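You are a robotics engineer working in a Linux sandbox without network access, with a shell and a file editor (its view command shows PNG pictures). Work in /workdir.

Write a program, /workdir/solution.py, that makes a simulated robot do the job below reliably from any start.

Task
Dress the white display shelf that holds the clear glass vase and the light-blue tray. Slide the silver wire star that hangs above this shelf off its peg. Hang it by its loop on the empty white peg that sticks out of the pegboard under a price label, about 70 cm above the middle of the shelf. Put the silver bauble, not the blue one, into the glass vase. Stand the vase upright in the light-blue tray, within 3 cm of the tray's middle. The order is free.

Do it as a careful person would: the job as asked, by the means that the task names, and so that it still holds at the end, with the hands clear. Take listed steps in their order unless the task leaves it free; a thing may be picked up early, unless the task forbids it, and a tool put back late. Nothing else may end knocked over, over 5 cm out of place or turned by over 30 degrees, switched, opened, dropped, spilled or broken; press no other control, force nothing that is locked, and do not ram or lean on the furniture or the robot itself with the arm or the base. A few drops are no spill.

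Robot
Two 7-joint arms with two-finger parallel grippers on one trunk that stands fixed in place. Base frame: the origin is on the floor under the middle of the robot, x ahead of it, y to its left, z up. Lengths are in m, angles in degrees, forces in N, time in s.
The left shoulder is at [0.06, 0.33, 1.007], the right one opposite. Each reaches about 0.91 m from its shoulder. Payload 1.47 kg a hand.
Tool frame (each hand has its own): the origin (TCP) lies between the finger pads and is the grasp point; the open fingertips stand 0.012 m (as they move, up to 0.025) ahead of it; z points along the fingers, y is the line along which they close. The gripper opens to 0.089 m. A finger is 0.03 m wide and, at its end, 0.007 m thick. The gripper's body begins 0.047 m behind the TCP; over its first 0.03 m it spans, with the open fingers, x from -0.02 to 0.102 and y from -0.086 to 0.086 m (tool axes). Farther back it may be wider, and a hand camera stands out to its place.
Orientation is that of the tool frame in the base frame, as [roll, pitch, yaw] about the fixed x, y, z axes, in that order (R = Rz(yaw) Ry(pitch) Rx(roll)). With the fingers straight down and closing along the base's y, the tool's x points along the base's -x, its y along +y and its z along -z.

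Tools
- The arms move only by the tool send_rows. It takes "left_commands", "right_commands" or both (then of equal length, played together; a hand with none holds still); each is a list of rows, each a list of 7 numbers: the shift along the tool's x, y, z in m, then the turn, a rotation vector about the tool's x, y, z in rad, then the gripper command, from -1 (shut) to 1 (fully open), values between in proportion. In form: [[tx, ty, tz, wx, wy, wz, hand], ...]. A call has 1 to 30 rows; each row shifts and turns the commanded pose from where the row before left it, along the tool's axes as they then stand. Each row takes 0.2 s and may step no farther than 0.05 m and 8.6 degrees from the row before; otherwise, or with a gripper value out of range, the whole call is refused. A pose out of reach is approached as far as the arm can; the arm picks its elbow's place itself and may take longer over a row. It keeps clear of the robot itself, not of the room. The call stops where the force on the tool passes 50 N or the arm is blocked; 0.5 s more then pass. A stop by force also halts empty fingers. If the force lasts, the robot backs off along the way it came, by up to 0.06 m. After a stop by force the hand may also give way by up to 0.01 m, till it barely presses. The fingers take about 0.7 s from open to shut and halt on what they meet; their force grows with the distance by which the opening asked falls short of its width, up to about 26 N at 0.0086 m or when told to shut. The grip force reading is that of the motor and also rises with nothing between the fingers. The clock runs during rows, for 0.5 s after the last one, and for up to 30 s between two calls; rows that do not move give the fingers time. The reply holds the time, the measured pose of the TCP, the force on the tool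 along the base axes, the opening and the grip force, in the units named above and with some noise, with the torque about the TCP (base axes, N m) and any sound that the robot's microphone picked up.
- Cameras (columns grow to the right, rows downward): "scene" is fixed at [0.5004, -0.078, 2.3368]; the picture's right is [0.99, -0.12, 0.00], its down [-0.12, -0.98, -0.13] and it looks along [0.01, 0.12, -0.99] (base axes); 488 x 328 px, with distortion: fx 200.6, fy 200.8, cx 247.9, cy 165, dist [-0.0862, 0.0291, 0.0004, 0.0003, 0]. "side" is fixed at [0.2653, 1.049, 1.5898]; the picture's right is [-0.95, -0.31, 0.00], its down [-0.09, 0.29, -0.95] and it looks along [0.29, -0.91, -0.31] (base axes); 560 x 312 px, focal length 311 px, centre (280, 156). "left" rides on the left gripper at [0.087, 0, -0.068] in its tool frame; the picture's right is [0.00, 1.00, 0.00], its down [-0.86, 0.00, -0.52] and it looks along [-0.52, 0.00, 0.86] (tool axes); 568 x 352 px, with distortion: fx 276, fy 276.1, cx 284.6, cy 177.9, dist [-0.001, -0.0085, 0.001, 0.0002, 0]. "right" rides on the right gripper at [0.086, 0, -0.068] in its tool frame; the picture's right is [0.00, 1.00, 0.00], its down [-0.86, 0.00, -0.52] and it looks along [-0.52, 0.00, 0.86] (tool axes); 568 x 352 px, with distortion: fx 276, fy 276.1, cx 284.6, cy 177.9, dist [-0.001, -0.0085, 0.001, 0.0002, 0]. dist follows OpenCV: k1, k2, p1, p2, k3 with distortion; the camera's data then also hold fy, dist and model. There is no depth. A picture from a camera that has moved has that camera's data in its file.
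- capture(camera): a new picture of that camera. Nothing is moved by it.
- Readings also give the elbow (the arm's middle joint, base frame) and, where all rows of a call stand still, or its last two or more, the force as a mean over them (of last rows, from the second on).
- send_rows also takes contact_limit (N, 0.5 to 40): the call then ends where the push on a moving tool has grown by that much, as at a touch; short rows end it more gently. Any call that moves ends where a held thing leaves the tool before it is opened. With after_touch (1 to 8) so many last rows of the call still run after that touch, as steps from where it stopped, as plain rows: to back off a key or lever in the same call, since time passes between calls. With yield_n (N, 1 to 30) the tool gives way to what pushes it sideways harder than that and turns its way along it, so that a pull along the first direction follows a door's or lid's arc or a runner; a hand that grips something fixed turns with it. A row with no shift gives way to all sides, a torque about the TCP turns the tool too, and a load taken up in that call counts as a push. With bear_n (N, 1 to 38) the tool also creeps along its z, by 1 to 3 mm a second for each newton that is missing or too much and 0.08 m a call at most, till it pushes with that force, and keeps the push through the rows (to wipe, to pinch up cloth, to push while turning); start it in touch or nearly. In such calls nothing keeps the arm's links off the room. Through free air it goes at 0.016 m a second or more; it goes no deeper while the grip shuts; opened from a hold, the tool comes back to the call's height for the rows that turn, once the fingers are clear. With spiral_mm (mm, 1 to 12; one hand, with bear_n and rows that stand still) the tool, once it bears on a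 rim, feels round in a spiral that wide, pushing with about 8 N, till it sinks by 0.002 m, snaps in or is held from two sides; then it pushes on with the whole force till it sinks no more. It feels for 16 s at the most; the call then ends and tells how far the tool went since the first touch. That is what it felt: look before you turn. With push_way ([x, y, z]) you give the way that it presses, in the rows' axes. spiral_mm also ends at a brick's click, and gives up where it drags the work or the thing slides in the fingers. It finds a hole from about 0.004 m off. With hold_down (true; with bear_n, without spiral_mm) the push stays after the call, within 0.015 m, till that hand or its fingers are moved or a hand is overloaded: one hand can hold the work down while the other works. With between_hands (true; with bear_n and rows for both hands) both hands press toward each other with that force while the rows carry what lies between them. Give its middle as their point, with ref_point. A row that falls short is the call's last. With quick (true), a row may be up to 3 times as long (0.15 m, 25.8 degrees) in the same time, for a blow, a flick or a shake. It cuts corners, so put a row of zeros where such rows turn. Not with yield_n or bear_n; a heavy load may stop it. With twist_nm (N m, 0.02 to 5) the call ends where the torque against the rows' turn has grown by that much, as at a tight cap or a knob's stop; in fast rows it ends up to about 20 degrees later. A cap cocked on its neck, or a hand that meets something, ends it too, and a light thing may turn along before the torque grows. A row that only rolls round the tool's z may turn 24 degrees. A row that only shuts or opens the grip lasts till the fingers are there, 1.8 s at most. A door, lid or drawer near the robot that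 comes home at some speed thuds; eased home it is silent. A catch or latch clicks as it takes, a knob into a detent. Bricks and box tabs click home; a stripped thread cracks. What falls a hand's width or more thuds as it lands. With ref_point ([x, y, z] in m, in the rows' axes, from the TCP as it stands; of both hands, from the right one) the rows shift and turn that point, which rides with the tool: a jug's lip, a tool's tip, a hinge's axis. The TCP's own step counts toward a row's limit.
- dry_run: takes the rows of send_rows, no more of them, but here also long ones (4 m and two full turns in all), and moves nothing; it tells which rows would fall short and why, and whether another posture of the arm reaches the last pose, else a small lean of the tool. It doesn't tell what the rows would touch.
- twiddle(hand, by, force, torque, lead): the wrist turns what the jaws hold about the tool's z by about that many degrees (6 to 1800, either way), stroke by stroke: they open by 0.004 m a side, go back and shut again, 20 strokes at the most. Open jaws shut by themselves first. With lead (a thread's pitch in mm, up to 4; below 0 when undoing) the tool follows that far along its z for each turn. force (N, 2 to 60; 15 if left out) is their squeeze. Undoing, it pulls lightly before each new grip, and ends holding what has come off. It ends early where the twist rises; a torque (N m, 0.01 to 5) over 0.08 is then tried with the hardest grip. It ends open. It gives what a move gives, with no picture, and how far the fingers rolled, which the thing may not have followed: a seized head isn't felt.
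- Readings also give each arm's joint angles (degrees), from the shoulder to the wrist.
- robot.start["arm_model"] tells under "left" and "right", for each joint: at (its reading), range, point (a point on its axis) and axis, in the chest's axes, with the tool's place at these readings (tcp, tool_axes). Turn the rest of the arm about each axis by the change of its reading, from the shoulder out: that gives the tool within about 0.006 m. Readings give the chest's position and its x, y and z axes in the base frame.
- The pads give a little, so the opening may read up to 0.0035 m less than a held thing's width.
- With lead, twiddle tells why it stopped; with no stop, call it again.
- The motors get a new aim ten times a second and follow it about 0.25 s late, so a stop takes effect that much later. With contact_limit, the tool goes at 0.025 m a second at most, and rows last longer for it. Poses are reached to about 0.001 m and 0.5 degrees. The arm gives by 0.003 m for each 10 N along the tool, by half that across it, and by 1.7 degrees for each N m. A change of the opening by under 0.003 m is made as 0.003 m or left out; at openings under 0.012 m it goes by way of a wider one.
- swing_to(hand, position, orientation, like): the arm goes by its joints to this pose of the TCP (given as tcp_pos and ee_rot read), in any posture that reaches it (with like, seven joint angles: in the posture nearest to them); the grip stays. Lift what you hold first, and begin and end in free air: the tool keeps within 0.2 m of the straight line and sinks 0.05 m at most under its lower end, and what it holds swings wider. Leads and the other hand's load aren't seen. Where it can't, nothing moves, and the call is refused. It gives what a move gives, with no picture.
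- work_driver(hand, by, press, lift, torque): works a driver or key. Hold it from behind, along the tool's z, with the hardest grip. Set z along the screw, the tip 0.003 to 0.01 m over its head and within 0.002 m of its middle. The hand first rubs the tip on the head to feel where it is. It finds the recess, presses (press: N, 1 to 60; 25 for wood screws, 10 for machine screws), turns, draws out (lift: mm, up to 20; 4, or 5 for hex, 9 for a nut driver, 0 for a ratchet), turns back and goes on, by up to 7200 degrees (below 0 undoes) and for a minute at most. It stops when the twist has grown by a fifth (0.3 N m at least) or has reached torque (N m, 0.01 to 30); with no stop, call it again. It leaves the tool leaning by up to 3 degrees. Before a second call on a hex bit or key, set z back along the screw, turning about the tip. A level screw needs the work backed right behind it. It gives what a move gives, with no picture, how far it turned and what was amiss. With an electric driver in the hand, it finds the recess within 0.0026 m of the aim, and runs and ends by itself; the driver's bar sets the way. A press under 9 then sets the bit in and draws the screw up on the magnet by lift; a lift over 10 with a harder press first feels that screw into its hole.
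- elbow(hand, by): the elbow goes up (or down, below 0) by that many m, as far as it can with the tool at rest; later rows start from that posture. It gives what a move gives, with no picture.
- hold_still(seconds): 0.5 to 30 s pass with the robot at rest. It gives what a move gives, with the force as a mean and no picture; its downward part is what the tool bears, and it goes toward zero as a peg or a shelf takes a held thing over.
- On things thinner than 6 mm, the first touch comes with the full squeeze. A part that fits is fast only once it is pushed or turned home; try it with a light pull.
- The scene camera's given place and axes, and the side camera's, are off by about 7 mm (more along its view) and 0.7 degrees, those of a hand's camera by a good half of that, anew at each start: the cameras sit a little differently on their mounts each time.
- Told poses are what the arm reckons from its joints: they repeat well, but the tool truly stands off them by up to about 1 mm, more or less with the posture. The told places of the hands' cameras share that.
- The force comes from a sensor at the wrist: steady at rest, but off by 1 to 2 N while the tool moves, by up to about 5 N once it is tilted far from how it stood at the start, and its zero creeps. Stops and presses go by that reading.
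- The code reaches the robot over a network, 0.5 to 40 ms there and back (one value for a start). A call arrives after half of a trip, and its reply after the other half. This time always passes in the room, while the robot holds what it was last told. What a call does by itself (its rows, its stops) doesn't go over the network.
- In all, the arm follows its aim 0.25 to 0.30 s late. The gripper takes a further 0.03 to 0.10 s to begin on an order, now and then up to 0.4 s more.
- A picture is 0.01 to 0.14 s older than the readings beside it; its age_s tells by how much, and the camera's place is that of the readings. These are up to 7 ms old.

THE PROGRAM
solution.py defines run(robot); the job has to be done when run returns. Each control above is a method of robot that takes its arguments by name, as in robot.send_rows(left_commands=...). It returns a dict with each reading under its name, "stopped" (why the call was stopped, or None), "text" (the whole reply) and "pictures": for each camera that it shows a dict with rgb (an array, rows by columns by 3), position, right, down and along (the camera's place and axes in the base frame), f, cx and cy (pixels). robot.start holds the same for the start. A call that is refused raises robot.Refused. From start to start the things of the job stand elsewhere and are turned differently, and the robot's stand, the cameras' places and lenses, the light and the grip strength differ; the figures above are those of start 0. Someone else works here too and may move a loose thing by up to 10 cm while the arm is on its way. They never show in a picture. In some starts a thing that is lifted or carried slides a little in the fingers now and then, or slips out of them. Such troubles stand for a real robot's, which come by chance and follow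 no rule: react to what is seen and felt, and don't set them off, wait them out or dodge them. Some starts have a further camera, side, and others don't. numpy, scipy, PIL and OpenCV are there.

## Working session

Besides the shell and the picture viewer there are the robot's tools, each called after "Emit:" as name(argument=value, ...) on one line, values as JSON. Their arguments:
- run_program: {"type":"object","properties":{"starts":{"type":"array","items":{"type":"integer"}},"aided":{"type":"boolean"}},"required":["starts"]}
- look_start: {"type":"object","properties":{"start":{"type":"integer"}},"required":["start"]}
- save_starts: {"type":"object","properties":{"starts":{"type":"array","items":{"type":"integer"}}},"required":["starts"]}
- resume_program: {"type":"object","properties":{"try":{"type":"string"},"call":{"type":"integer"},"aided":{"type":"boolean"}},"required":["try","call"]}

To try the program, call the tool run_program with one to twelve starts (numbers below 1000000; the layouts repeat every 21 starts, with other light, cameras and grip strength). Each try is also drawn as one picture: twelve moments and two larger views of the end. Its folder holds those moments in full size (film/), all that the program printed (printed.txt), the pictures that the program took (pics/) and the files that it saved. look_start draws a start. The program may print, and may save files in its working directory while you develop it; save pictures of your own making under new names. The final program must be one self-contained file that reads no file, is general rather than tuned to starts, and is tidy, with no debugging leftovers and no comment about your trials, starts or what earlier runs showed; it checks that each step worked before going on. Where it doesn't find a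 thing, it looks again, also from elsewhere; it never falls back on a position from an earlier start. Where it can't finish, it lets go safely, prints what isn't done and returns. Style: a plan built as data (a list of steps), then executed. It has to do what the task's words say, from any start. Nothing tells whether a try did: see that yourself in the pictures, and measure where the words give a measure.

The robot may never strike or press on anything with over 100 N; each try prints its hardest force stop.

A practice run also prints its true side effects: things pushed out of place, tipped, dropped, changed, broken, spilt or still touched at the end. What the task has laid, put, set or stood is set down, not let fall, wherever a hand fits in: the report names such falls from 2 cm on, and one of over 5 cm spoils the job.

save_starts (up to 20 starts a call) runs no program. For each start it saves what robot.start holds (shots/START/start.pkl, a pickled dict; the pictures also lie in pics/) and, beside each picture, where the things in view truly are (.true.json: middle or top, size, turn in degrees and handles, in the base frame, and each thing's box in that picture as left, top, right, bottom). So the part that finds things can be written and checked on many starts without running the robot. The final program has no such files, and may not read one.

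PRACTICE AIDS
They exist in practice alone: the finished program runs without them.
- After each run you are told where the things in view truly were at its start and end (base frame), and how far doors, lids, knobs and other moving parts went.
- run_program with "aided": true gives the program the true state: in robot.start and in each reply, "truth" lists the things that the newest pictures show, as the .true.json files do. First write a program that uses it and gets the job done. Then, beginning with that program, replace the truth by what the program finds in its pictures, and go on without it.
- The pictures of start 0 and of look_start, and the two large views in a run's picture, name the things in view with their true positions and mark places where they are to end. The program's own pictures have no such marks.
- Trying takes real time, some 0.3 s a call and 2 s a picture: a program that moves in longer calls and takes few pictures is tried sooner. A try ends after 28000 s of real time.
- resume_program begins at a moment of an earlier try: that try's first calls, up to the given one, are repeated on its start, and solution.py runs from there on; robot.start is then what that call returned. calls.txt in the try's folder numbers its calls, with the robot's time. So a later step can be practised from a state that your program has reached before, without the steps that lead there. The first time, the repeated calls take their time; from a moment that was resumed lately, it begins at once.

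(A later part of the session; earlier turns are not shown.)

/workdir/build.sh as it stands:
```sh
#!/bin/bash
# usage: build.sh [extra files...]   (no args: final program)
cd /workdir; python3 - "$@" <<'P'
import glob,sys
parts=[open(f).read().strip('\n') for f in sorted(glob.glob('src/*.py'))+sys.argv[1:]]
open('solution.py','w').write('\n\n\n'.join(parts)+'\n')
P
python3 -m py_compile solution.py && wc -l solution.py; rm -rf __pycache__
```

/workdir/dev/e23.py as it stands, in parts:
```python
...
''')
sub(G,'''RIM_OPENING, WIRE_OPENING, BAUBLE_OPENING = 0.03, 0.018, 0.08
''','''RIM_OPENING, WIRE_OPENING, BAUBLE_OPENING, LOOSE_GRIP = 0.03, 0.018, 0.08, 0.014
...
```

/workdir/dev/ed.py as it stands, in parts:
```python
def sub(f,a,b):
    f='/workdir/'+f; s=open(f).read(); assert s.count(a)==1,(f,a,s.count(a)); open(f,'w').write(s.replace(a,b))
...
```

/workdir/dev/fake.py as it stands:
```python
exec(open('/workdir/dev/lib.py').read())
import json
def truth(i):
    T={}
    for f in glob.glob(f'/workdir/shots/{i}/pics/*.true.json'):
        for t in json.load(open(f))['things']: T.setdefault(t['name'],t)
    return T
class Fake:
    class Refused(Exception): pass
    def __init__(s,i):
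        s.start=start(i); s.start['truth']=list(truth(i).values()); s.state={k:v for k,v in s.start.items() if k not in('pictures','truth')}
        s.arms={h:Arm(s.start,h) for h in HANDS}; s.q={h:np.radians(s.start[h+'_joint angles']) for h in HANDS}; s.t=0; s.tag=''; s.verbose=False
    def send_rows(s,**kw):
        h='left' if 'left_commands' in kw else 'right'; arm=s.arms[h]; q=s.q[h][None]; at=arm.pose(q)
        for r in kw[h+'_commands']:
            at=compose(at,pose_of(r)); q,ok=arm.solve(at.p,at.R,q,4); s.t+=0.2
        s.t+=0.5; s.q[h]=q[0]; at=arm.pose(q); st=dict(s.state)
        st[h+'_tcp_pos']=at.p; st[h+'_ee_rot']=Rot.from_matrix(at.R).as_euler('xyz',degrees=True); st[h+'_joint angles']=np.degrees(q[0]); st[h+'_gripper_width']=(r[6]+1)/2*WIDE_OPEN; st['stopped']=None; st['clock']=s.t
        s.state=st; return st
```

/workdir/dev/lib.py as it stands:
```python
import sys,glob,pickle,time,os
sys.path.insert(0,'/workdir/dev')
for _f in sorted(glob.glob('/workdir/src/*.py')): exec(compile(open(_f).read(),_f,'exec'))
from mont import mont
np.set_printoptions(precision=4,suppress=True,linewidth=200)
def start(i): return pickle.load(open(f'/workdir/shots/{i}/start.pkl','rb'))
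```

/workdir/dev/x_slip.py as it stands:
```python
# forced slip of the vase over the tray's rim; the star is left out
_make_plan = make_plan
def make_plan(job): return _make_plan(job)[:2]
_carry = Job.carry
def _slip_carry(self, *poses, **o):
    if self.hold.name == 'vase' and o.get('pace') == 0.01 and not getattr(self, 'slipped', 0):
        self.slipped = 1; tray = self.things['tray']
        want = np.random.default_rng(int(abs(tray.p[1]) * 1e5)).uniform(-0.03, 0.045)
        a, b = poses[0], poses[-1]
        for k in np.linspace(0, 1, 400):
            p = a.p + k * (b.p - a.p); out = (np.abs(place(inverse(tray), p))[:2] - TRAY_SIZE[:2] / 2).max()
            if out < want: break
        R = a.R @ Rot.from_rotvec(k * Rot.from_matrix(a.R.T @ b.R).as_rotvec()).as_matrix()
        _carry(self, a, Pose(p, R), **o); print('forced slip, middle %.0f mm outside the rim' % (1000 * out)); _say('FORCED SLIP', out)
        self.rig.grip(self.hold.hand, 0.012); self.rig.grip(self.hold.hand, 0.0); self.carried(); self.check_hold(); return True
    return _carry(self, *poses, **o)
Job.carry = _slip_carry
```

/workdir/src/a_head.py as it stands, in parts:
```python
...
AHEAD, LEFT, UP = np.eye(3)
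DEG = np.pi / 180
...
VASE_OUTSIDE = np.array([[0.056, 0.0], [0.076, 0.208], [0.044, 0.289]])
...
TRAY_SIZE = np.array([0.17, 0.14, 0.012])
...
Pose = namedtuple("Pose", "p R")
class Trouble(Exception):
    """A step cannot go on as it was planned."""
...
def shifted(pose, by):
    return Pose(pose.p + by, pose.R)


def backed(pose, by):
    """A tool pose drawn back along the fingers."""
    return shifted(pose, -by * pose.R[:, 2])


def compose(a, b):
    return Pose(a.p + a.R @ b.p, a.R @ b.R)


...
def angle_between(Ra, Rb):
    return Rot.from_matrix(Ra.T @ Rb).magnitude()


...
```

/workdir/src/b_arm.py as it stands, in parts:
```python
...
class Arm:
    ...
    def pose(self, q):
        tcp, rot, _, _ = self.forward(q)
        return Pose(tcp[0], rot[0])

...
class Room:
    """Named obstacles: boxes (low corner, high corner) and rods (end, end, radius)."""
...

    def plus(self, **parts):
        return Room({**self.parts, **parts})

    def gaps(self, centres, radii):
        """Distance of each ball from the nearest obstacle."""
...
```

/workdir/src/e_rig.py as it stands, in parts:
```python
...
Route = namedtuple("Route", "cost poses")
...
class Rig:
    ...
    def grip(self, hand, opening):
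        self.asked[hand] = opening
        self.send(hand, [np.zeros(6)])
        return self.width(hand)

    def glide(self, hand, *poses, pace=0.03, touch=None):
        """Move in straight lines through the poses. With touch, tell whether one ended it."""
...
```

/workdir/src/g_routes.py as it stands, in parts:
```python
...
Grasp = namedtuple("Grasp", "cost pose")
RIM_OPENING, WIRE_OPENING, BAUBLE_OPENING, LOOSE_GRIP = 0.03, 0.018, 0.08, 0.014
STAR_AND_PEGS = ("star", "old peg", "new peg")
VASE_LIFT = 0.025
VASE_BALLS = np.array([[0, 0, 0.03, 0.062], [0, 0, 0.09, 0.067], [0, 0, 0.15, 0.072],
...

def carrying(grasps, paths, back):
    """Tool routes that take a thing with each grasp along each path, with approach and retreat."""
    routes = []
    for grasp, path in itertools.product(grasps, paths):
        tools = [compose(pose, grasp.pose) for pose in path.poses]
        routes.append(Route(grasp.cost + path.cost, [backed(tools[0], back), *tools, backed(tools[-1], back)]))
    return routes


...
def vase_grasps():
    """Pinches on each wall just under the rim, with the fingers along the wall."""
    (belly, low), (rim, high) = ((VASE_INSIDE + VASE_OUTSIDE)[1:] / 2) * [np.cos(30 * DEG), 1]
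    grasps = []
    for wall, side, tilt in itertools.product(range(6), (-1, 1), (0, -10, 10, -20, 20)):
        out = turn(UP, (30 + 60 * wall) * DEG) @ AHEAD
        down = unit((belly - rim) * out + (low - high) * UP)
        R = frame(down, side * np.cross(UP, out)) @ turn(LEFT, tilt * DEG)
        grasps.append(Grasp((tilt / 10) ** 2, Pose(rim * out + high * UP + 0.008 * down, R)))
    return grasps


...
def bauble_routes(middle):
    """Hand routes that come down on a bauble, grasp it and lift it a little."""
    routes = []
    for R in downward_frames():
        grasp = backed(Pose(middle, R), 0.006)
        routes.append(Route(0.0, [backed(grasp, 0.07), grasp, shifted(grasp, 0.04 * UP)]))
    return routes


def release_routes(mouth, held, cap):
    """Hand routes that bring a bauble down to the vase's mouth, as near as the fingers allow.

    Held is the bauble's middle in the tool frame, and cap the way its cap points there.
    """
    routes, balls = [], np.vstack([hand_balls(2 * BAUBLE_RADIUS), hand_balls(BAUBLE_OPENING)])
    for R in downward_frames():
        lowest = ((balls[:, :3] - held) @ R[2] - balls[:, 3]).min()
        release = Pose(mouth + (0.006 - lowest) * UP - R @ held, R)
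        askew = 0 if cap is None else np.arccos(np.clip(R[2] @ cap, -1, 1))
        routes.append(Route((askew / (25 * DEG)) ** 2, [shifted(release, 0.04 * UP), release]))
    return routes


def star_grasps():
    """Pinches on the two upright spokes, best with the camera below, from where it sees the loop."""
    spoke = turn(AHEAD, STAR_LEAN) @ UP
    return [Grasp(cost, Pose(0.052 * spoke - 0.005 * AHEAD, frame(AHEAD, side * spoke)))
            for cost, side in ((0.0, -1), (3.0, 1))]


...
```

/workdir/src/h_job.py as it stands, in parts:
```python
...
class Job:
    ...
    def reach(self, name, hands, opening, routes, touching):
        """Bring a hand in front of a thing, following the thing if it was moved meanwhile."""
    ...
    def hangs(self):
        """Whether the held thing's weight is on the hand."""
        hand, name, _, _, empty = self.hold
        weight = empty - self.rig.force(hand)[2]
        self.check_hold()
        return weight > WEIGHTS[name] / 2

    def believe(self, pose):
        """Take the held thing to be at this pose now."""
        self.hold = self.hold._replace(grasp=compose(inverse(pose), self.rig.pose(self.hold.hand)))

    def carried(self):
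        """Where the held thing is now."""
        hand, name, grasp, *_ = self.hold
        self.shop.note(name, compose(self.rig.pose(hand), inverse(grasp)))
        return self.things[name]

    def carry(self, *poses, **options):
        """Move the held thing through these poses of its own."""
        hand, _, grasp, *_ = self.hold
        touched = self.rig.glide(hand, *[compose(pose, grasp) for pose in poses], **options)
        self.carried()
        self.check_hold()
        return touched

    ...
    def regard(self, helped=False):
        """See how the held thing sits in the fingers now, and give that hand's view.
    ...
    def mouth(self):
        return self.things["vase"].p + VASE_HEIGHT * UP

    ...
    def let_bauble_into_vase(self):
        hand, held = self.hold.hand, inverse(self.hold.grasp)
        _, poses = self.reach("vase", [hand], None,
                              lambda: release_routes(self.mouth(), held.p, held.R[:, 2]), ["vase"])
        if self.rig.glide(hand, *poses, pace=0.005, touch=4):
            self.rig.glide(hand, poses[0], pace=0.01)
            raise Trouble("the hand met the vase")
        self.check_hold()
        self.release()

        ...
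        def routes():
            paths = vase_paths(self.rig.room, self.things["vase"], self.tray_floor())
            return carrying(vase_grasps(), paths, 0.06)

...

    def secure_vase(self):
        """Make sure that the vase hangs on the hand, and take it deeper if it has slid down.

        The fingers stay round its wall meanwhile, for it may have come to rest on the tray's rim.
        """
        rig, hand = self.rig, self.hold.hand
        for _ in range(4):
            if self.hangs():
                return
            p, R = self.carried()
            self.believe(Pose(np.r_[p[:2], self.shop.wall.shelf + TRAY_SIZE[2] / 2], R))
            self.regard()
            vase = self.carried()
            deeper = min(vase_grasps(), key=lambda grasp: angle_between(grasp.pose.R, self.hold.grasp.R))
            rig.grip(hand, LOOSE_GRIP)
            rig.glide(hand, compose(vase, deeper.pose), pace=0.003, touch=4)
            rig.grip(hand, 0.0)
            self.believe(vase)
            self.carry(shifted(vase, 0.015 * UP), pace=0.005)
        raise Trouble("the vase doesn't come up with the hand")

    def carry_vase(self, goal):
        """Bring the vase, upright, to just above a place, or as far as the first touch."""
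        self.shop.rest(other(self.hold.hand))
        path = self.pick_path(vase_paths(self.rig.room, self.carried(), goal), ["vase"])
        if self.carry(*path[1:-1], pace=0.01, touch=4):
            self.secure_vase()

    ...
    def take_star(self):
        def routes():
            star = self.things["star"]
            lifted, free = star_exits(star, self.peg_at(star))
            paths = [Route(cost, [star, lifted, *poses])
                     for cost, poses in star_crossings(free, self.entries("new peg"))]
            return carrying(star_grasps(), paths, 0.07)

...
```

```bash
cd /workdir && awk '/FORCED SLIP/{f=1} f' runs/024_start12/log.txt | grep -v predicted | head -60 | cut -c1-230; grep -n -B12 "FORCED SLIP" runs/024_start12/log.txt | cut -c1-220
```

```text
FORCED SLIP 0.030742043731341706
69 t 193.5 right 1 rows lim None [0.7723, -0.3143, 1.0776] q [15, 28, -17, 72, 5, 54, -37] F [1.2, -1.5, 3.1] w 0.0125 g 1.3 sv0.076 
70 t 194.4 right 1 rows lim None [0.7719, -0.3139, 1.079] q [15, 28, -17, 73, 5, 53, -37] F [1.7, -1.3, 4.6] w 0.0033 g 25.2 sv0.077 
== secure_vase
71 t 195.5 hold_still [-0.67, 0.08, -0.39] [1.71, -1.33, 4.6]
== regard
72 shot 22 right regard
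   find held [22] [0.7479, -0.2829, 0.7726] [1.8, 0.9, 33.2] s0.68 1.3s
      slip vase [-7.3, -3.2, 5.6] [1.1, 2.3, -0.0] s0.68
73 t 198.0 right 1 rows lim None [0.7718, -0.3145, 1.0798] q [15, 28, -17, 72, 5, 53, -37] F [0.9, -1.4, 2.0] w 0.0145 g 0.5 sv0.077 
74 t 199.1 right 10 rows lim 4 [0.7717, -0.3149, 1.0756] q [14, 28, -17, 73, 5, 53, -38] F [0.0, -0.7, 0.5] w 0.0139 g 0.5 sv0.077 stopped in row 3 (right hand): the force on the tool changed by as much as was asked; the commanded
75 t 200.0 right 1 rows lim None [0.7724, -0.3154, 1.0776] q [14, 28, -17, 73, 6, 52, -38] F [0.4, -0.9, 2.6] w 0.0036 g 25.8 sv0.078 
76 t 201.9 right 3 rows lim None [0.7723, -0.3146, 1.0909] q [14, 28, -17, 70, 5, 56, -38] F [-0.6, 0.0, -9.7] w 0.004 g 26.5 sv0.073 
77 t 203.0 hold_still [-0.67, 0.17, -0.43] [-0.49, 0.17, -9.69]
== regard
78 shot 23 right regard
   find held [23] [0.768, -0.3174, 0.7775] [-5.7, -0.9, 32.4] s0.69 2.2s
      slip vase [23.7, -31.9, -8.2] [-5.9, -4.5, -0.7] s0.69
== spot tray
   find tray [23] [0.7338, -0.1782, 0.761] [-0.0, 0.0, 23.8] s0.76 0.4s
== carry_vase
79 t 212.2 right 21 rows lim 4 [0.7505, -0.2045, 1.1015] q [20, 28, -14, 67, 5, 61, -27] F [-0.4, 0.3, -9.2] w 0.0043 g 26.6 sv0.070 
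== regard
80 shot 24 right regard
   find held [24] [0.7507, -0.2073, 0.791] [-6.4, -1.8, 32.1] s0.59 2.1s
      slip vase [17.4, -29.5, 1.2] [-5.8, -3.4, -0.3] s0.59
== spot tray
   find tray [24] [0.7349, -0.1766, 0.761] [0.0, -0.0, 24.4] s0.59 0.3s
== carry_vase
81 t 217.1 right 9 rows lim 4 [0.7537, -0.2034, 1.0966] q [16, 31, -11, 61, 10, 66, -29] F [-0.3, 0.6, -10.0] w 0.0053 g 27.2 sv0.061 
== regard
82 shot 25 right regard
   find held [25] [0.7506, -0.2045, 0.7856] [-6.1, -1.4, 32.0] s0.49 2.2s
      slip vase [16.2, -27.1, -2.2] [-5.2, -3.2, -0.1] s0.49
== spot tray
   find tray [25] [0.7344, -0.177, 0.761] [0.0, -0.0, 24.2] s0.59 0.4s
== carry_vase
83 t 221.8 right 9 rows lim 4 [0.7536, -0.2055, 1.0967] q [12, 34, -9, 56, 15, 71, -30] F [-0.4, 0.0, -9.1] w 0.0056 g 27.4 sv0.055 
== regard
84 shot 26 right regard
   find held [26] [0.7488, -0.203, 0.7845] [-5.8, -1.5, 31.5] s0.49 1.2s
      slip vase [14.0, -25.3, -3.0] [-5.0, -2.9, -0.5] s0.49
== spot tray
   find tray [26] [0.7349, -0.177, 0.761] [0.0, 0.0, 24.0] s0.61 0.2s
== carry_vase
85 t 226.3 right 9 rows lim 4 [0.7567, -0.2072, 1.0982] q [8, 39, -6, 48, 20, 77, -30] F [-0.6, -0.3, -9.9] w 0.0059 g 27.3 sv0.042 
== regard
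86 shot 27 right regard
   find held [27] [0.7486, -0.203, 0.7852] [-5.7, -1.1, 31.4] s0.52 2.3s
      slip vase [13.4, -26.9, -3.1] [-5.3, -2.7, -0.4] s0.52
== spot tray
   find tray [27] [0.7352, -0.1772, 0.761] [-0.0, 0.0, 24.1] s0.59 0.2s
== carry_vase
   !! carry_vase there is no free way for the vase
   !! carry_vase_to_tray there is no free way for the vase
== let_go_if_lost
== secure_vase
87 t 228.6 hold_still [-0.49, 0.4, -0.42] [-0.6, 0.03, -9.58]
== carry_vase_to_tray
== carry_vase
139-== spot vase
140-   find vase [21] [0.7645, -0.3837, 0.761] [0.0, 0.0, 33.6] s0.54 0.6s
141-62 t 179.7 right 1 rows lim None [0.7583, -0.413, 1.0959] q [4, 26, -15, 72, 8, 56, -48] F [0.2, 0.4, 0.5] w 0.03 g 0.0 sv0.076 
142-63 t 180.8 hold_still [-0.55, 0.32, -0.5] [-0.5, 0.52, 0.45]
143-64 t 183.8 right 12 rows lim 4 [0.7862, -0.4152, 1.0431] q [3, 33, -14, 70, 10, 51, -48] F [-0.1, 0.3, 0.6] w 0.03 g 0.0 sv0.075 
144-65 t 184.9 right 1 rows lim None [0.7862, -0.4154, 1.0433] q [3, 33, -14, 70, 9, 51, -48] F [-1.2, 0.1, 0.0] w 0.0033 g 25.9 sv0.076 
145-66 t 186.0 right 3 rows lim None [0.7867, -0.4159, 1.0539] q [3, 33, -14, 67, 9, 54, -48] F [-1.0, 0.0, -9.1] w 0.0033 g 26.1 sv0.071 
146-== secure_vase
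147-67 t 187.1 hold_still [-0.58, 0.27, -0.42] [-0.41, 0.36, -9.07]
148-== carry_vase_to_tray
149-== carry_vase
150-68 t 192.5 right 13 rows lim 4 [0.771, -0.3127, 1.0705] q [15, 29, -17, 72, 5, 54, -37] F [-0.2, 0.4, -9.0] w 0.0033 g 25.8 sv0.077 
151:FORCED SLIP 0.030742043731341706
```

```bash
cd /workdir && grep -n -B6 -A22 "FORCED SLIP" runs/024_start17/log.txt | grep -v predicted | cut -c1-220; echo; for s in 21 46 64 68; do f=$(ls -d runs/*_start$s | tail -1); echo $f; grep -n -i -E "slid|slip|left the|leaves|lost" $f/log.txt | grep -v "      slip" | cut -c1-330 | head; done
```

```text
135-60 t 150.6 right 3 rows lim None [0.6753, -0.4302, 1.0572] q [26, 21, -39, 85, 2, 64, -53] F [0.2, -0.3, -10.8] w 0.0032 g 26.0 sv0.082 
136-== secure_vase
137-61 t 151.7 hold_still [0.57, -1.87, 2.24] [0.28, 0.02, -9.95]
138-== carry_vase_to_tray
139-== carry_vase
140-62 t 157.6 right 14 rows lim 4 [0.667, -0.3125, 1.0692] q [36, 20, -36, 83, -3, 69, -40] F [0.2, -0.1, -10.2] w 0.0032 g 25.7 sv0.082 
141:FORCED SLIP 0.040615995719827463
142-63 t 158.8 right 1 rows lim None [0.6671, -0.313, 1.0736] q [36, 19, -36, 84, -3, 68, -39] F [-1.4, -1.6, 2.4] w 0.0124 g 1.1 sv0.082 
143-64 t 159.7 right 1 rows lim None [0.6673, -0.3126, 1.0739] q [36, 19, -36, 84, -3, 68, -39] F [-0.9, -1.5, 2.6] w 0.0085 g 22.5 sv0.082 
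144-== secure_vase
145-65 t 160.8 hold_still [0.57, -1.88, 2.24] [-0.85, -1.33, 2.7]
146-== regard
147-66 shot 21 right regard
148-   find held [21] [0.6442, -0.271, 0.7719] [4.1, -0.9, 33.2] s0.67 1.2s
149-      slip vase [0.8, 14.5, 4.9] [4.4, 1.2, -9.7] s0.67
150-67 t 163.6 right 1 rows lim None [0.6663, -0.3123, 1.0692] q [36, 19, -36, 84, -3, 68, -40] F [-0.8, -1.2, -0.5] w 0.0147 g 1.5 sv0.083 
151-68 t 165.0 right 15 rows lim 4 [0.6669, -0.3141, 1.0664] q [35, 20, -36, 83, -2, 69, -38] F [-1.3, -0.5, -3.1] w 0.0147 g 2.6 sv0.082 stopped in row 5 (right hand): the force on the tool changed by as much as was ask
152-69 t 166.2 right 1 rows lim None [0.6674, -0.3136, 1.0675] q [35, 20, -36, 84, -2, 68, -37] F [-0.5, -0.6, -0.5] w 0.0087 g 28.2 sv0.082 
153-70 t 167.3 right 3 rows lim None [0.6676, -0.3133, 1.0819] q [35, 20, -36, 80, -2, 72, -38] F [0.5, 0.5, -8.9] w 0.0092 g 27.8 sv0.079 
154-71 t 168.4 hold_still [0.59, -1.92, 2.17] [0.25, 0.09, -9.97]
155-== regard
156-72 shot 22 right regard
157-   find held [22] [0.6513, -0.282, 0.7828] [1.4, -1.5, 28.9] s0.60 1.4s
158-      slip vase [9.1, -11.4, -4.1] [-2.5, -1.6, -4.4] s0.60
159-== spot tray
160-   find tray [22] [0.643, -0.1493, 0.761] [0.0, -0.0, 156.0] s0.47 0.1s
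161-   choose ['left'] 200 ('left', np.float64(1.2)) 0.9s
162-73 t 176.6 left 27 rows lim None [0.5549, -0.1102, 1.0051] q [52, 20, -14, 94, 20, 43, -87] F [0.1, -0.8, 1.0] w 0.0888 g 0.1 sv0.104 

runs/015_start21
237:== slide_star_off
runs/017_start46
127:== let_go_if_lost
221:== slide_star_off
runs/018_start64
131:== let_go_if_lost
226:== slide_star_off
runs/023_start68
153:   !! weigh the vase has slipped out of the fingers
154:   !! carry_vase the vase has slipped out of the fingers
155:   !! carry_vase_to_tray the vase has slipped out of the fingers
156:== let_go_if_lost
224:   !! weigh the vase has slipped out of the fingers
225:   !! carry_vase the vase has slipped out of the fingers
226:   !! carry_vase_to_tray the vase has slipped out of the fingers
227:== let_go_if_lost
301:== let_go_if_lost
410:== slide_star_off
```

```bash
cd /workdir && cat dev/f2.py; cat dev/ed.py; grep -n "0.06\b" src/*.py; grep -n "def closed" -A4 src/*.py; grep -n "def find_held" -B14 -A32 src/d_find.py
```

```text
exec(open('/workdir/dev/fake.py').read())
def setup(i):
    r=Fake(i); rig=Rig(r); T=truth(i); shop=Shop(rig); pg=np.array(T['picture peg']['top']); X=pg[0]+0.11; shop.wall=Wall(X,0.76)
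    rig.room=rig.room.plus(**furniture(shop.wall,pg[1])); I=np.eye(3)
    for h in HANDS:
        ex=rig.pose(h).p[0]-(X-0.44)
        if ex>0: rig.glide(h,shifted(rig.pose(h),-ex*AHEAD))
    hub=np.array(T['wire star']['centre'])-0.0515*UP
    shop.note('star',Pose(hub,turn(AHEAD,DEG))); shop.note('old peg',Pose(np.r_[X-0.31,(hub+STAR_APEX)[1:]],I)); shop.note('new peg',Pose(pg+[-0.11,0,-0.0035],I))
    v=T['faceted glass vase']; shop.note('vase',Pose(np.r_[v['centre'][:2],0.76],turn(UP,v['yaw']*DEG)))
    t=T['weighing tray floor']; shop.note('tray',Pose(np.r_[t['top'][:2],0.76],turn(UP,t['yaw']*DEG)))
    B=pickle.load(open('/workdir/dev/balls.pkl','rb'))[i]
    shop.note('silver bauble',Pose(np.r_[B[0][:2],0.79],I)); shop.note('blue bauble',Pose(np.r_[B[1][:2],0.79],I))
    for h in HANDS: shop.rest(h)
    return r,rig,shop
def show(c,t0):
    return 'NONE %.0fs'%(time.time()-t0) if c is None else '%s c%.1f z%s %.0fs'%(c.hand[0],c.cost,c.poses[1].R[:,2].round(1),time.time()-t0)
if __name__=='__main__':
  for i in eval(sys.argv[1]):
    r,rig,shop=setup(i); th=shop.things; goal=th['tray'].p+TRAY_FLOOR*UP; out=[]
    t0=time.time(); P=vase_paths(rig.room,th['vase'],goal); c=rig.choose_among(HANDS,carrying(vase_grasps(),P,0.06),touching=['vase'],opening=RIM_OPENING); out.append('vase p%.1f '%min(p.cost for p in P)+show(c,t0))
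    for when in ('before','after'):
        if when=='after': shop.note('vase',Pose(goal,np.eye(3)))
        t0=time.time(); o=when
        for h in HANDS:
            c2=rig.choose(h,release_routes(th['vase'].p+VASE_HEIGHT*UP,0.006*UP,None),touching=['vase'],opening=BAUBLE_OPENING)
            c=c2 and rig.choose(h,bauble_routes(th['silver bauble'].p),touching=['silver bauble'],opening=BAUBLE_OPENING)
            if c: o+=' %s %.1f+%.1f'%(h[0],c.cost,c2.cost)
        out.append(o+' %.0fs'%(time.time()-t0))
    t0=time.time(); ex=star_exits(th['star'],th['old peg']); en=star_entries(rig.room,shop.wall,th['new peg'])
    P=[Route(p.cost,[th['star'],ex[0],*p.poses]) for p in star_crossings(ex[1],en)]
    c=rig.choose_among(HANDS,carrying(star_grasps(),P,0.07),touching=['star','old peg','new peg'],opening=WIRE_OPENING); out.append('star e%.1f '%en[0].cost+show(c,t0)+(' cam %+.0f'%c.poses[1].R[2,0] if c else ''))
    print(i,' | '.join(out),flush=True)
def sub(f,a,b):
    f='/workdir/'+f; s=open(f).read(); assert s.count(a)==1,(f,a,s.count(a)); open(f,'w').write(s.replace(a,b))
A,B,C,D,E_,F,G,H,I=['src/'+n+'.py' for n in 'a_head b_arm c_view d_find e_rig f_shop g_routes h_job i_plan'.split()]
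src/b_arm.py:8:    balls = [(0.095, 0, -0.082, 0.031), (0.06, 0, -0.12, 0.022), (-0.047, 0, -0.135, 0.028),
src/b_arm.py:100:                 (elbow, 0.065), (elbow + 0.08 * hinge, 0.06),
src/b_arm.py:101:                 (wrist - 0.31 * forearm + 0.07 * hinge, 0.06),
src/b_arm.py:102:                 (wrist - 0.24 * forearm + 0.02 * hinge, 0.065), (wrist - 0.17 * forearm, 0.06),
src/b_arm.py:103:                 (wrist - 0.09 * forearm + 0.02 * bend, 0.06), (wrist + 0.05 * bend, 0.055),
src/b_arm.py:111:            (0, 0, -0.25), (0, 0, -0.11), CAMERA_PLACE, (0, 0.05, -0.06), (0, -0.05, -0.06),
src/b_arm.py:114:                (wrist, palm, 0.06), (palm, camera, 0.035), (*fingers[:2], 0.04),
src/b_arm.py:149:                      ((-0.1, 0, 0.7), (-0.1, 0, 1.5), 0.06),
src/d_find.py:176:    places = shelf_area(wall, 0.005 if near else 0.008, 0.06, near)
src/d_find.py:197:    rough = Shape(star_wires()[:20], 0.03 if near else 0.06, STAR_WIRE)
src/e_rig.py:6:LEAST_SLACK, AMPLE_SLACK = np.array([9 * DEG, 0.023]), np.array([25 * DEG, 0.06])
src/f_shop.py:163:                self.measure_peg("new peg", ["right"], (-0.17, -0.17, -0.06), (-0.17, 0.0, -0.18))
src/h_job.py:98:        routes = [Route(cost, poses[1:]) for cost, poses in carrying([Grasp(0, grasp)], paths, 0.06)]
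src/h_job.py:128:        rig.glide(hand, backed(rig.pose(hand), 0.06), pace=0.005, touch=5)
src/h_job.py:192:            return carrying(vase_grasps(), paths, 0.06)
src/d_find.py:12:def closed(corners):
src/d_find.py-13-    return list(zip(corners, np.roll(corners, 1, 0)))
src/d_find.py-14-
src/d_find.py-15-
src/d_find.py-16-def star_wires():
188-def find_star(views, wall, near):
189-    """The middle of the star, hanging flat in front of the pegboard."""
190-    if near:
191-        aside = np.arange(-0.024, 0.025, 0.004)
192-        p = near.p + grid(np.arange(-MOVED, MOVED, 0.008), aside, aside)
193-    else:
194-        p = grid(wall.x - np.arange(0.04, 0.32, 0.02), np.arange(-0.6, 0.8, 0.012),
195-                 wall.shelf + np.arange(0.25, 0.7, 0.012))
196-    R = np.broadcast_to(np.eye(3), (len(p), 3, 3))
197-    rough = Shape(star_wires()[:20], 0.03 if near else 0.06, STAR_WIRE)
198-    best = search(views, wall, rough, STAR, p, R, [0.008, 0.005, 0.005, DEG, DEG, 2 * DEG], 5, 4)[0]
199-    return refit(views, wall, STAR, best.pose, [0.002, 0.002, 0.002, DEG, DEG, DEG])
200-
201-
202:def find_held(views, wall, name, expected, tool):
203-    """A thing that may have slid or turned between the pads since it stood as expected."""
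204-    rough, fine, doubt = HELD[name]
205-    random, spread = np.random.default_rng(0), np.repeat([0.002, 1.5 * DEG], 3)
206-    best = Sighting(expected, -1.0)
207-    for share, tolerance in ((1.0, 7), (0.5, 4), (0.3, 3)):
208-        slips = share * random.normal(0, doubt, (20000, 6)) * random.uniform(0.2, 1, (20000, 1))
209-        turns = Rot.from_rotvec(slips[:, 3:] @ tool.R.T).as_matrix()
210-        p = tool.p + turns @ (best.pose.p - tool.p) + slips[:, :3] @ tool.R.T
211-        found = search(views, wall, rough, fine, p, turns @ best.pose.R, spread, tolerance, 3)[0]
212-        best = max(best, found, key=lambda sighting: sighting.score)
213-    return refit(views, wall, fine, best.pose, spread / 2)
214-
215-
216-def find_rods(views, wall, ys, zs, count):
217-    """Points on rods that stick out of the pegboard within these ranges, the clearest first."""
218-    p = grid([wall.x - 0.18], ys, zs)
219-    R = np.broadcast_to(np.eye(3), (len(p), 3, 3))
220-    rod = Shape(peg_wires(0.18)[:1], 0.005, 2 * PEG_RADIUS)
221-    return search(views, wall, rod, rod, p, R, [0, 0.002, 0.002, 0, 0, 0], 2, count)
222-
223-
224-def find_peg(views, wall, near, doubt):
225-    """Where the rod of the peg that runs near a pose bends up into its tip.
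226-
227-    One view doesn't fix a rod's place, so the score is that of the second clearest view.
228-    """
229-    def peg(length):
230-        bend = Pose(np.r_[wall.x - length, rod[1:]], np.eye(3))
231-        return Shape(peg_wires(length), 0.003, 2 * PEG_RADIUS), bend
232-
233-    def shown(shape, bend):
234-        return np.array([(fine_scores(view, field, shape, bend.p[None], bend.R[None])[0],
```

```bash
cd /workdir && sed -n 140,160p runs/023_start68/log.txt | cut -c1-420; echo ...; sed -n 214,226p runs/023_start68/log.txt | cut -c1-420; echo ...; sed -n 290,303p runs/023_start68/log.txt | cut -c1-420; echo; sed -n 118,128p runs/017_start46/log.txt | cut -c1-420;  echo; sed -n 122,132p runs/018_start64/log.txt | cut -c1-420
```

```text
60 t 165.9 right 1 rows lim None [0.6444, -0.3048, 1.0979] q [-22, 12, 22, 86, 10, 71, 39] F [0.8, 0.7, 0.2] w 0.03 g 0.1 sv0.090 
61 t 167.0 hold_still [0.64, 0.17, 0.24] [0.78, 0.53, 0.26]
62 t 170.0 right 12 rows lim 4 [0.6565, -0.2922, 1.0419] q [-20, 14, 22, 92, 9, 62, 39] F [1.0, 0.6, -0.2] w 0.03 g 0.1 sv0.096 
63 t 171.1 right 1 rows lim None [0.6564, -0.2923, 1.0417] q [-20, 14, 22, 92, 10, 62, 38] F [0.0, 0.6, 0.2] w 0.0032 g 25.1 sv0.097 
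64 t 172.2 right 3 rows lim None [0.6569, -0.2916, 1.0566] q [-20, 14, 22, 90, 9, 64, 39] F [1.5, 0.8, -8.9] w 0.0032 g 25.0 sv0.094 
== weigh
65 t 173.3 hold_still [0.05, 0.21, 0.6] [1.01, 0.51, -9.67]
== carry_vase_to_tray
== carry_vase
66 t 178.0 right 30 rows lim 4 [0.6481, -0.2149, 1.0697] q [-13, 13, 23, 90, 7, 64, 48] F [1.1, 1.3, 1.0] w 0.0016 g 0.1 sv0.093 stopped in row 11 (right hand): the force on the tool changed by as much as was asked; the commanded pose now lies on the row's line, as far along as the tool got
== weigh
67 t 179.1 hold_still [0.57, -0.09, 0.68] [0.92, 0.76, 0.15]
68 t 180.2 right 10 rows lim 4 [0.6481, -0.2154, 1.0684] q [-13, 13, 23, 90, 7, 64, 49] F [0.8, 0.5, 0.4] w 0.0 g 21.6 sv0.093 stopped in row 3 (right hand): the force on the tool changed by as much as was asked; the commanded pose now lies on the row's line, as far along as the tool got
   !! weigh the vase has slipped out of the fingers
   !! carry_vase the vase has slipped out of the fingers
   !! carry_vase_to_tray the vase has slipped out of the fingers
== let_go_if_lost
== release
69 t 181.1 right 1 rows lim None [0.6478, -0.2148, 1.0713] q [-13, 13, 23, 89, 7, 64, 49] F [0.5, 1.1, 4.1] w 0.0304 g 0.1 sv0.093 
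70 t 184.0 right 12 rows lim 5 [0.6352, -0.2291, 1.1254] q [-14, 11, 22, 83, 8, 73, 48] F [0.8, 0.7, 0.0] w 0.03 g 0.0 sv0.086 
== scan_shelf
...
92 t 240.1 right 1 rows lim None [0.6538, -0.2571, 1.0404] q [3, 10, 7, 98, -10, 54, -64] F [-0.5, 1.2, -0.4] w 0.0032 g 24.7 sv0.107 
93 t 241.4 right 4 rows lim None [0.6529, -0.257, 1.0571] q [3, 10, 7, 96, -9, 58, -66] F [0.7, 1.2, -10.1] w 0.0032 g 25.1 sv0.104 
== weigh
94 t 242.5 hold_still [1.49, 0.11, 0.82] [0.55, 0.91, -9.86]
== carry_vase_to_tray
== carry_vase
95 t 246.1 right 30 rows lim 4 [0.648, -0.2051, 1.0697] q [7, 11, 9, 92, -11, 62, -60] F [0.9, 0.6, 0.8] w 0.0044 g 0.0 sv0.099 stopped in row 9 (right hand): the force on the tool changed by as much as was asked; the commanded pose now lies on the row's line, as far along as the tool got
== weigh
96 t 247.2 hold_still [1.42, 0.37, 0.5] [0.47, 0.68, 0.47]
97 t 248.3 right 10 rows lim 4 [0.6479, -0.2053, 1.069] q [7, 11, 9, 92, -11, 62, -60] F [0.4, 0.7, 0.6] w 0.0 g 19.2 sv0.099 stopped in row 3 (right hand): the force on the tool changed by as much as was asked; the commanded pose now lies on the row's line, as far along as the tool got
   !! weigh the vase has slipped out of the fingers
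   !! carry_vase the vase has slipped out of the fingers
   !! carry_vase_to_tray the vase has slipped out of the fingers
...
== carry_vase
124 t 309.2 right 27 rows lim 4 [0.6378, -0.2044, 1.062] q [36, 10, -23, 96, -4, 59, -64] F [-0.6, 1.0, -0.2] w 0.0076 g 0.8 sv0.098 stopped in row 2 (right hand): the force on the tool changed by as much as was asked; the commanded pose now lies on the row's line, as far along as the tool got
== weigh
125 t 310.3 hold_still [1.78, -0.41, -0.06] [-0.56, 1.11, 0.07]
126 t 311.4 right 7 rows lim 4 [0.6374, -0.2044, 1.0606] q [36, 10, -23, 96, -4, 59, -64] F [-0.4, 1.8, -0.2] w 0.0032 g 25.0 sv0.098 stopped in row 3 (right hand): the force on the tool changed by as much as was asked; the commanded pose now lies on the row's line, as far along as the tool got
== release
127 t 312.3 right 1 rows lim None [0.6375, -0.2045, 1.0605] q [36, 10, -23, 96, -4, 59, -64] F [0.5, 0.5, -0.3] w 0.03 g 0.0 sv0.098 
128 t 315.2 right 12 rows lim 5 [0.6189, -0.2007, 1.1178] q [37, 6, -22, 91, -6, 67, -63] F [0.8, 1.0, 0.0] w 0.03 g 0.0 sv0.094 
   !! weigh the vase doesn't hang on the hand
   !! carry_vase the vase doesn't hang on the hand
   !! carry_vase_to_tray the vase doesn't hang on the hand
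== let_go_if_lost
== scan_shelf
   choose ['left'] 200 ('left', np.float64(3.3)) 1.3s

65 t 162.3 right 4 rows lim None [0.5917, -0.3394, 1.0604] q [20, -2, -17, 109, -13, 59, -48] F [0.2, 1.4, 0.4] w 0.0032 g 25.8 
== weigh
66 t 163.5 hold_still [0.02, 0.15, -0.21] [0.37, 1.59, 1.55]
67 t 164.6 right 7 rows lim 4 [0.5921, -0.3396, 1.0604] q [20, -2, -17, 108, -13, 59, -48] F [0.1, 0.7, -1.0] w 0.0032 g 25.5 stopped in row 3 (right hand): the force on the tool changed by as much as was asked; the commanded pose now lies on the row's line, as far along as the tool got
== release
68 t 165.5 right 1 rows lim None [0.5912, -0.3397, 1.0605] q [20, -2, -17, 108, -13, 59, -48] F [0.8, -0.3, -1.1] w 0.03 g 0.1 
69 t 168.5 right 12 rows lim 5 [0.5759, -0.3298, 1.1176] q [21, -4, -16, 102, -13, 69, -48] F [0.5, -0.2, -1.1] w 0.03 g 0.1 
   !! weigh the vase hasn't come up with the hand
   !! take_vase the vase hasn't come up with the hand
== let_go_if_lost
== scan_shelf

== weigh
66 t 161.4 hold_still [-0.39, 0.03, 0.12] [-1.09, -0.42, -0.19]
67 t 162.6 right 6 rows lim 4 [0.6382, -0.4669, 1.0579] q [-10, 8, -5, 98, 6, 56, 74] F [-1.2, -0.7, 0.0] w 0.0032 g 25.5 stopped in row 3 (right hand): the force on the tool changed by as much as was asked; the commanded pose now lies on the row's line, as far along as the tool got
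== release
68 t 163.8 right 1 rows lim None [0.6384, -0.467, 1.0579] q [-10, 9, -5, 97, 6, 57, 74] F [0.0, -0.3, -0.1] w 0.0299 g 0.1 
69 t 166.7 right 12 rows lim 5 [0.6199, -0.4668, 1.1147] q [-10, 5, -6, 92, 5, 65, 75] F [0.0, -0.2, -0.4] w 0.0299 g 0.0 
   !! weigh the vase doesn't hang on the hand
   !! carry_vase the vase doesn't hang on the hand
   !! carry_vase_to_tray the vase doesn't hang on the hand
== let_go_if_lost
== scan_shelf
```

```bash
cd /workdir && cp -r src src_024 && python3 - <<'P'
exec(open('dev/ed.py').read())
sub(G,"RIM_OPENING, WIRE_OPENING, BAUBLE_OPENING, LOOSE_GRIP = 0.03, 0.018, 0.08, 0.014","RIM_OPENING, WIRE_OPENING, BAUBLE_OPENING = 0.03, 0.018, 0.08")
sub(G,"VASE_LIFT = 0.025","STANDOFF, VASE_LIFT = 0.07, 0.018")
sub(G,"def carrying(grasps, paths, back):","def carrying(grasps, paths):")
sub(G,"""        routes.append(Route(grasp.cost + path.cost, [backed(tools[0], back), *tools, backed(tools[-1], back)]))
""","""        poses = [backed(tools[0], STANDOFF), *tools, backed(tools[-1], STANDOFF)]
        routes.append(Route(grasp.cost + path.cost, poses))
""")
sub(G,'"""Pinches on each wall just under the rim, with the fingers along the wall."""','"""Pinches on each wall under the rim, with the whole pads lying on the glass."""')
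sub(G,"high * UP + 0.008 * down, R","high * UP + 0.02 * down, R")
sub(G,"[backed(grasp, 0.07), grasp,","[backed(grasp, STANDOFF), grasp,")
sub(G,"[shifted(release, 0.04 * UP), release]))","[shifted(release, 0.04 * UP), release, backed(release, STANDOFF)]))")
sub(G,"        routes.append(Route((askew / (25 * DEG)) ** 2, [shifted(release, 0.04 * UP), release, backed(release, STANDOFF)]))","        poses = [shifted(release, 0.04 * UP), release, backed(release, STANDOFF)]\n        routes.append(Route((askew / (25 * DEG)) ** 2, poses))")
sub(H,"carrying([Grasp(0, grasp)], paths, 0.06)","carrying([Grasp(0, grasp)], paths)")
sub(H,"backed(rig.pose(hand), 0.06)","backed(rig.pose(hand), STANDOFF)")
sub(H,"carrying(vase_grasps(), paths, 0.06)","carrying(vase_grasps(), paths)")
sub(H,"carrying(star_grasps(), paths, 0.07)","carrying(star_grasps(), paths)")
sub(H,"""        _, poses = self.reach("vase", [hand], None,
                              lambda: release_routes(self.mouth(), held.p, held.R[:, 2]), ["vase"])
        if self.rig.glide(hand, *poses, pace=0.005, touch=4):
            self.rig.glide(hand, poses[0], pace=0.01)
""","""        _, (above, lowest, _) = self.reach(
            "vase", [hand], None, lambda: release_routes(self.mouth(), held.p, held.R[:, 2]), ["vase"])
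        if self.rig.glide(hand, above, lowest, pace=0.005, touch=4):
            self.rig.glide(hand, above, pace=0.01)
""")
s=open(H).read()
a=s.index("    def secure_vase"); b=s.index("    def carry_vase(self")
s=s[:a]+'''    def secure_vase(self):
        """Make sure that the vase hangs on the hand, for it may have slid down in the fingers.

        Where it stands free, it is taken anew. On the tray's rim it mustn't be let go.
        """
        rig, hand = self.rig, self.hold.hand
        for _ in range(4):
            if self.hangs():
                return
            rig.grip(hand, 0.0)
            p, R = self.carried()
            self.believe(Pose(np.r_[p[:2], self.shop.wall.shelf + TRAY_SIZE[2] / 2], R))
            self.regard()
            vase = self.carried()
            if rig.room.only("tray").gaps(vase.p, VASE_OUTSIDE[0, 0]) > 0:
                grasp = min(vase_grasps(), key=lambda new: angle_between(new.pose.R, self.hold.grasp.R))
                rig.grip(hand, RIM_OPENING)
                rig.glide(hand, compose(vase, grasp.pose), pace=0.003, touch=4)
                rig.grip(hand, 0.0)
                self.believe(vase)
            self.carry(shifted(vase, 0.015 * UP), pace=0.005)
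        raise Trouble("the vase doesn't come up with the hand")

'''+s[b:]
open(H,'w').write(s)
sub(B,"""    def plus(self, **parts):""","""    def only(self, *names):
        return Room((name, part) for name, part in self.parts.items() if name in names)

    def plus(self, **parts):""")
sub('dev/f2.py',"P,0.06)","P)"); sub('dev/f2.py',"P,0.07)","P)")
P
./build.sh && head -5 dev/fake.py && nproc && (for k in "range(0,7)" "range(7,14)" "range(14,21)"; do OMP_NUM_THREADS=1 python3 dev/f2.py "$k" > /tmp/f2_${k:6:2}.txt 2>&1 & done; wait; cat /tmp/f2_*.txt | sort -n)
```

```text
1840 solution.py
exec(open('/workdir/dev/lib.py').read())
import json
def truth(i):
    T={}
    for f in glob.glob(f'/workdir/shots/{i}/pics/*.true.json'):
2
0 vase p0.0 r c1.0 z[ 0.2 -0.2 -0.9] 3s | before r 1.0+0.5 3s | after l 6.5+0.7 8s | star e1.3 l c5.0 z[1. 0. 0.] 6s cam -1
1 vase p0.0 r c1.1 z[ 0.3 -0.  -0.9] 3s | before r 0.9+0.3 3s | after l 2.1+1.0 r 1.7+0.3 6s | star e0.6 l c3.8 z[1. 0. 0.] 7s cam -1
2 vase p0.0 r c2.1 z[ 0.3  0.1 -0.9] 2s | before r 8.6+0.5 4s | after l 3.5+0.9 r 5.5+0.6 6s | star e0.4 l c5.8 z[1. 0. 0.] 11s cam -1
3 vase p0.0 r c0.8 z[ 0.2  0.2 -0.9] 4s | before l 4.5+1.2 5s | after l 3.9+0.8 6s | star e1.3 l c5.1 z[1. 0. 0.] 7s cam -1
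4 vase p0.0 r c2.0 z[ 0.3  0.1 -0.9] 3s | before l 2.2+2.3 r 2.3+0.9 5s | after 2s | star e1.7 l c10.0 z[1. 0. 0.] 10s cam -1
5 vase p0.0 r c1.5 z[ 0.3 -0.1 -0.9] 2s | before l 1.9+2.1 r 2.0+1.3 5s | after l 4.8+0.8 r 2.2+0.5 5s | star e1.7 l c8.7 z[1. 0. 0.] 11s cam +1
6 vase p0.0 r c0.9 z[-0.   0.3 -0.9] 3s | before l 3.1+1.4 r 2.8+0.6 3s | after 1s | star e2.4 l c7.1 z[1. 0. 0.] 4s cam -1
7 vase p0.0 r c1.1 z[-0.1  0.3 -0.9] 2s | before l 3.0+1.4 r 1.8+0.6 7s | after 5s | star e1.1 l c9.6 z[1. 0. 0.] 13s cam +1
8 vase p0.0 r c1.2 z[ 0.3 -0.1 -0.9] 3s | before l 2.5+1.9 r 1.7+0.6 3s | after l 3.2+1.6 r 2.6+0.6 5s | star e0.4 l c5.9 z[1. 0. 0.] 9s cam -1
9 vase p0.0 r c0.7 z[ 0.3 -0.2 -0.9] 3s | before l 1.5+1.4 r 0.9+0.5 4s | after l 2.2+0.9 r 1.1+0.4 5s | star e2.0 l c5.5 z[1. 0. 0.] 6s cam -1
10 vase p0.0 r c1.7 z[ 0.3  0.1 -0.9] 3s | before r 0.9+0.4 2s | after l 1.7+1.4 r 1.1+0.4 5s | star e0.4 l c4.5 z[1. 0. 0.] 6s cam -1
11 vase p0.0 r c0.8 z[ 0.2  0.3 -0.9] 2s | before l 2.1+6.9 r 1.0+0.5 5s | after l 3.2+0.9 r 2.2+0.4 6s | star e2.2 l c5.6 z[1. 0. 0.] 6s cam -1
12 vase p0.0 r c5.3 z[ 0.4  0.1 -0.9] 5s | before r 1.6+0.6 3s | after l 1.5+0.9 r 1.9+0.5 5s | star e0.4 l c4.4 z[1. 0. 0.] 7s cam -1
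13 vase p0.0 l c3.9 z[ 0.2 -0.3 -0.9] 8s | before l 3.0+1.0 r 3.1+0.5 5s | after l 3.8+0.8 3s | star e1.9 l c6.8 z[1. 0. 0.] 4s cam -1
14 vase p0.0 r c4.4 z[ 0.3  0.1 -0.9] 3s | before r 2.6+0.7 3s | after l 2.7+1.0 r 1.9+1.3 4s | star e1.5 l c6.1 z[1. 0. 0.] 6s cam -1
15 vase p0.0 r c1.3 z[ 0.2  0.3 -0.9] 3s | before r 1.0+0.6 2s | after l 1.6+1.0 r 1.2+0.6 5s | star e0.4 l c4.1 z[1. 0. 0.] 6s cam -1
16 vase p0.0 r c7.8 z[ 0.4  0.2 -0.9] 3s | before r 1.6+0.7 2s | after l 1.4+0.7 r 2.0+0.6 5s | star e2.3 l c7.5 z[1. 0. 0.] 7s cam -1
17 vase p0.0 r c1.0 z[ 0.2 -0.2 -0.9] 2s | before r 1.3+0.6 2s | after l 1.3+0.9 r 1.3+0.5 4s | star e0.4 l c3.4 z[1. 0. 0.] 6s cam -1
18 vase p0.0 r c2.9 z[ 0.3  0.2 -0.9] 3s | before l 11.9+2.8 4s | after 4s | star e0.8 l c6.0 z[1. 0. 0.] 9s cam -1
19 vase p0.0 r c0.7 z[ 0.2  0.2 -0.9] 3s | before r 1.1+0.6 2s | after l 1.9+0.8 r 1.7+0.6 5s | star e2.1 l c5.8 z[1. 0. 0.] 7s cam -1
20 vase p0.0 r c1.0 z[-0.1  0.3 -0.9] 3s | before l 3.4+1.6 r 3.5+0.7 6s | after l 4.5+1.0 5s | star e2.2 l c7.4 z[1. 0. 0.] 10s cam -1
```

```bash
cd /workdir && ./build.sh dev/x_slip.py dev/wrap.py
```

```text
1954 solution.py
```

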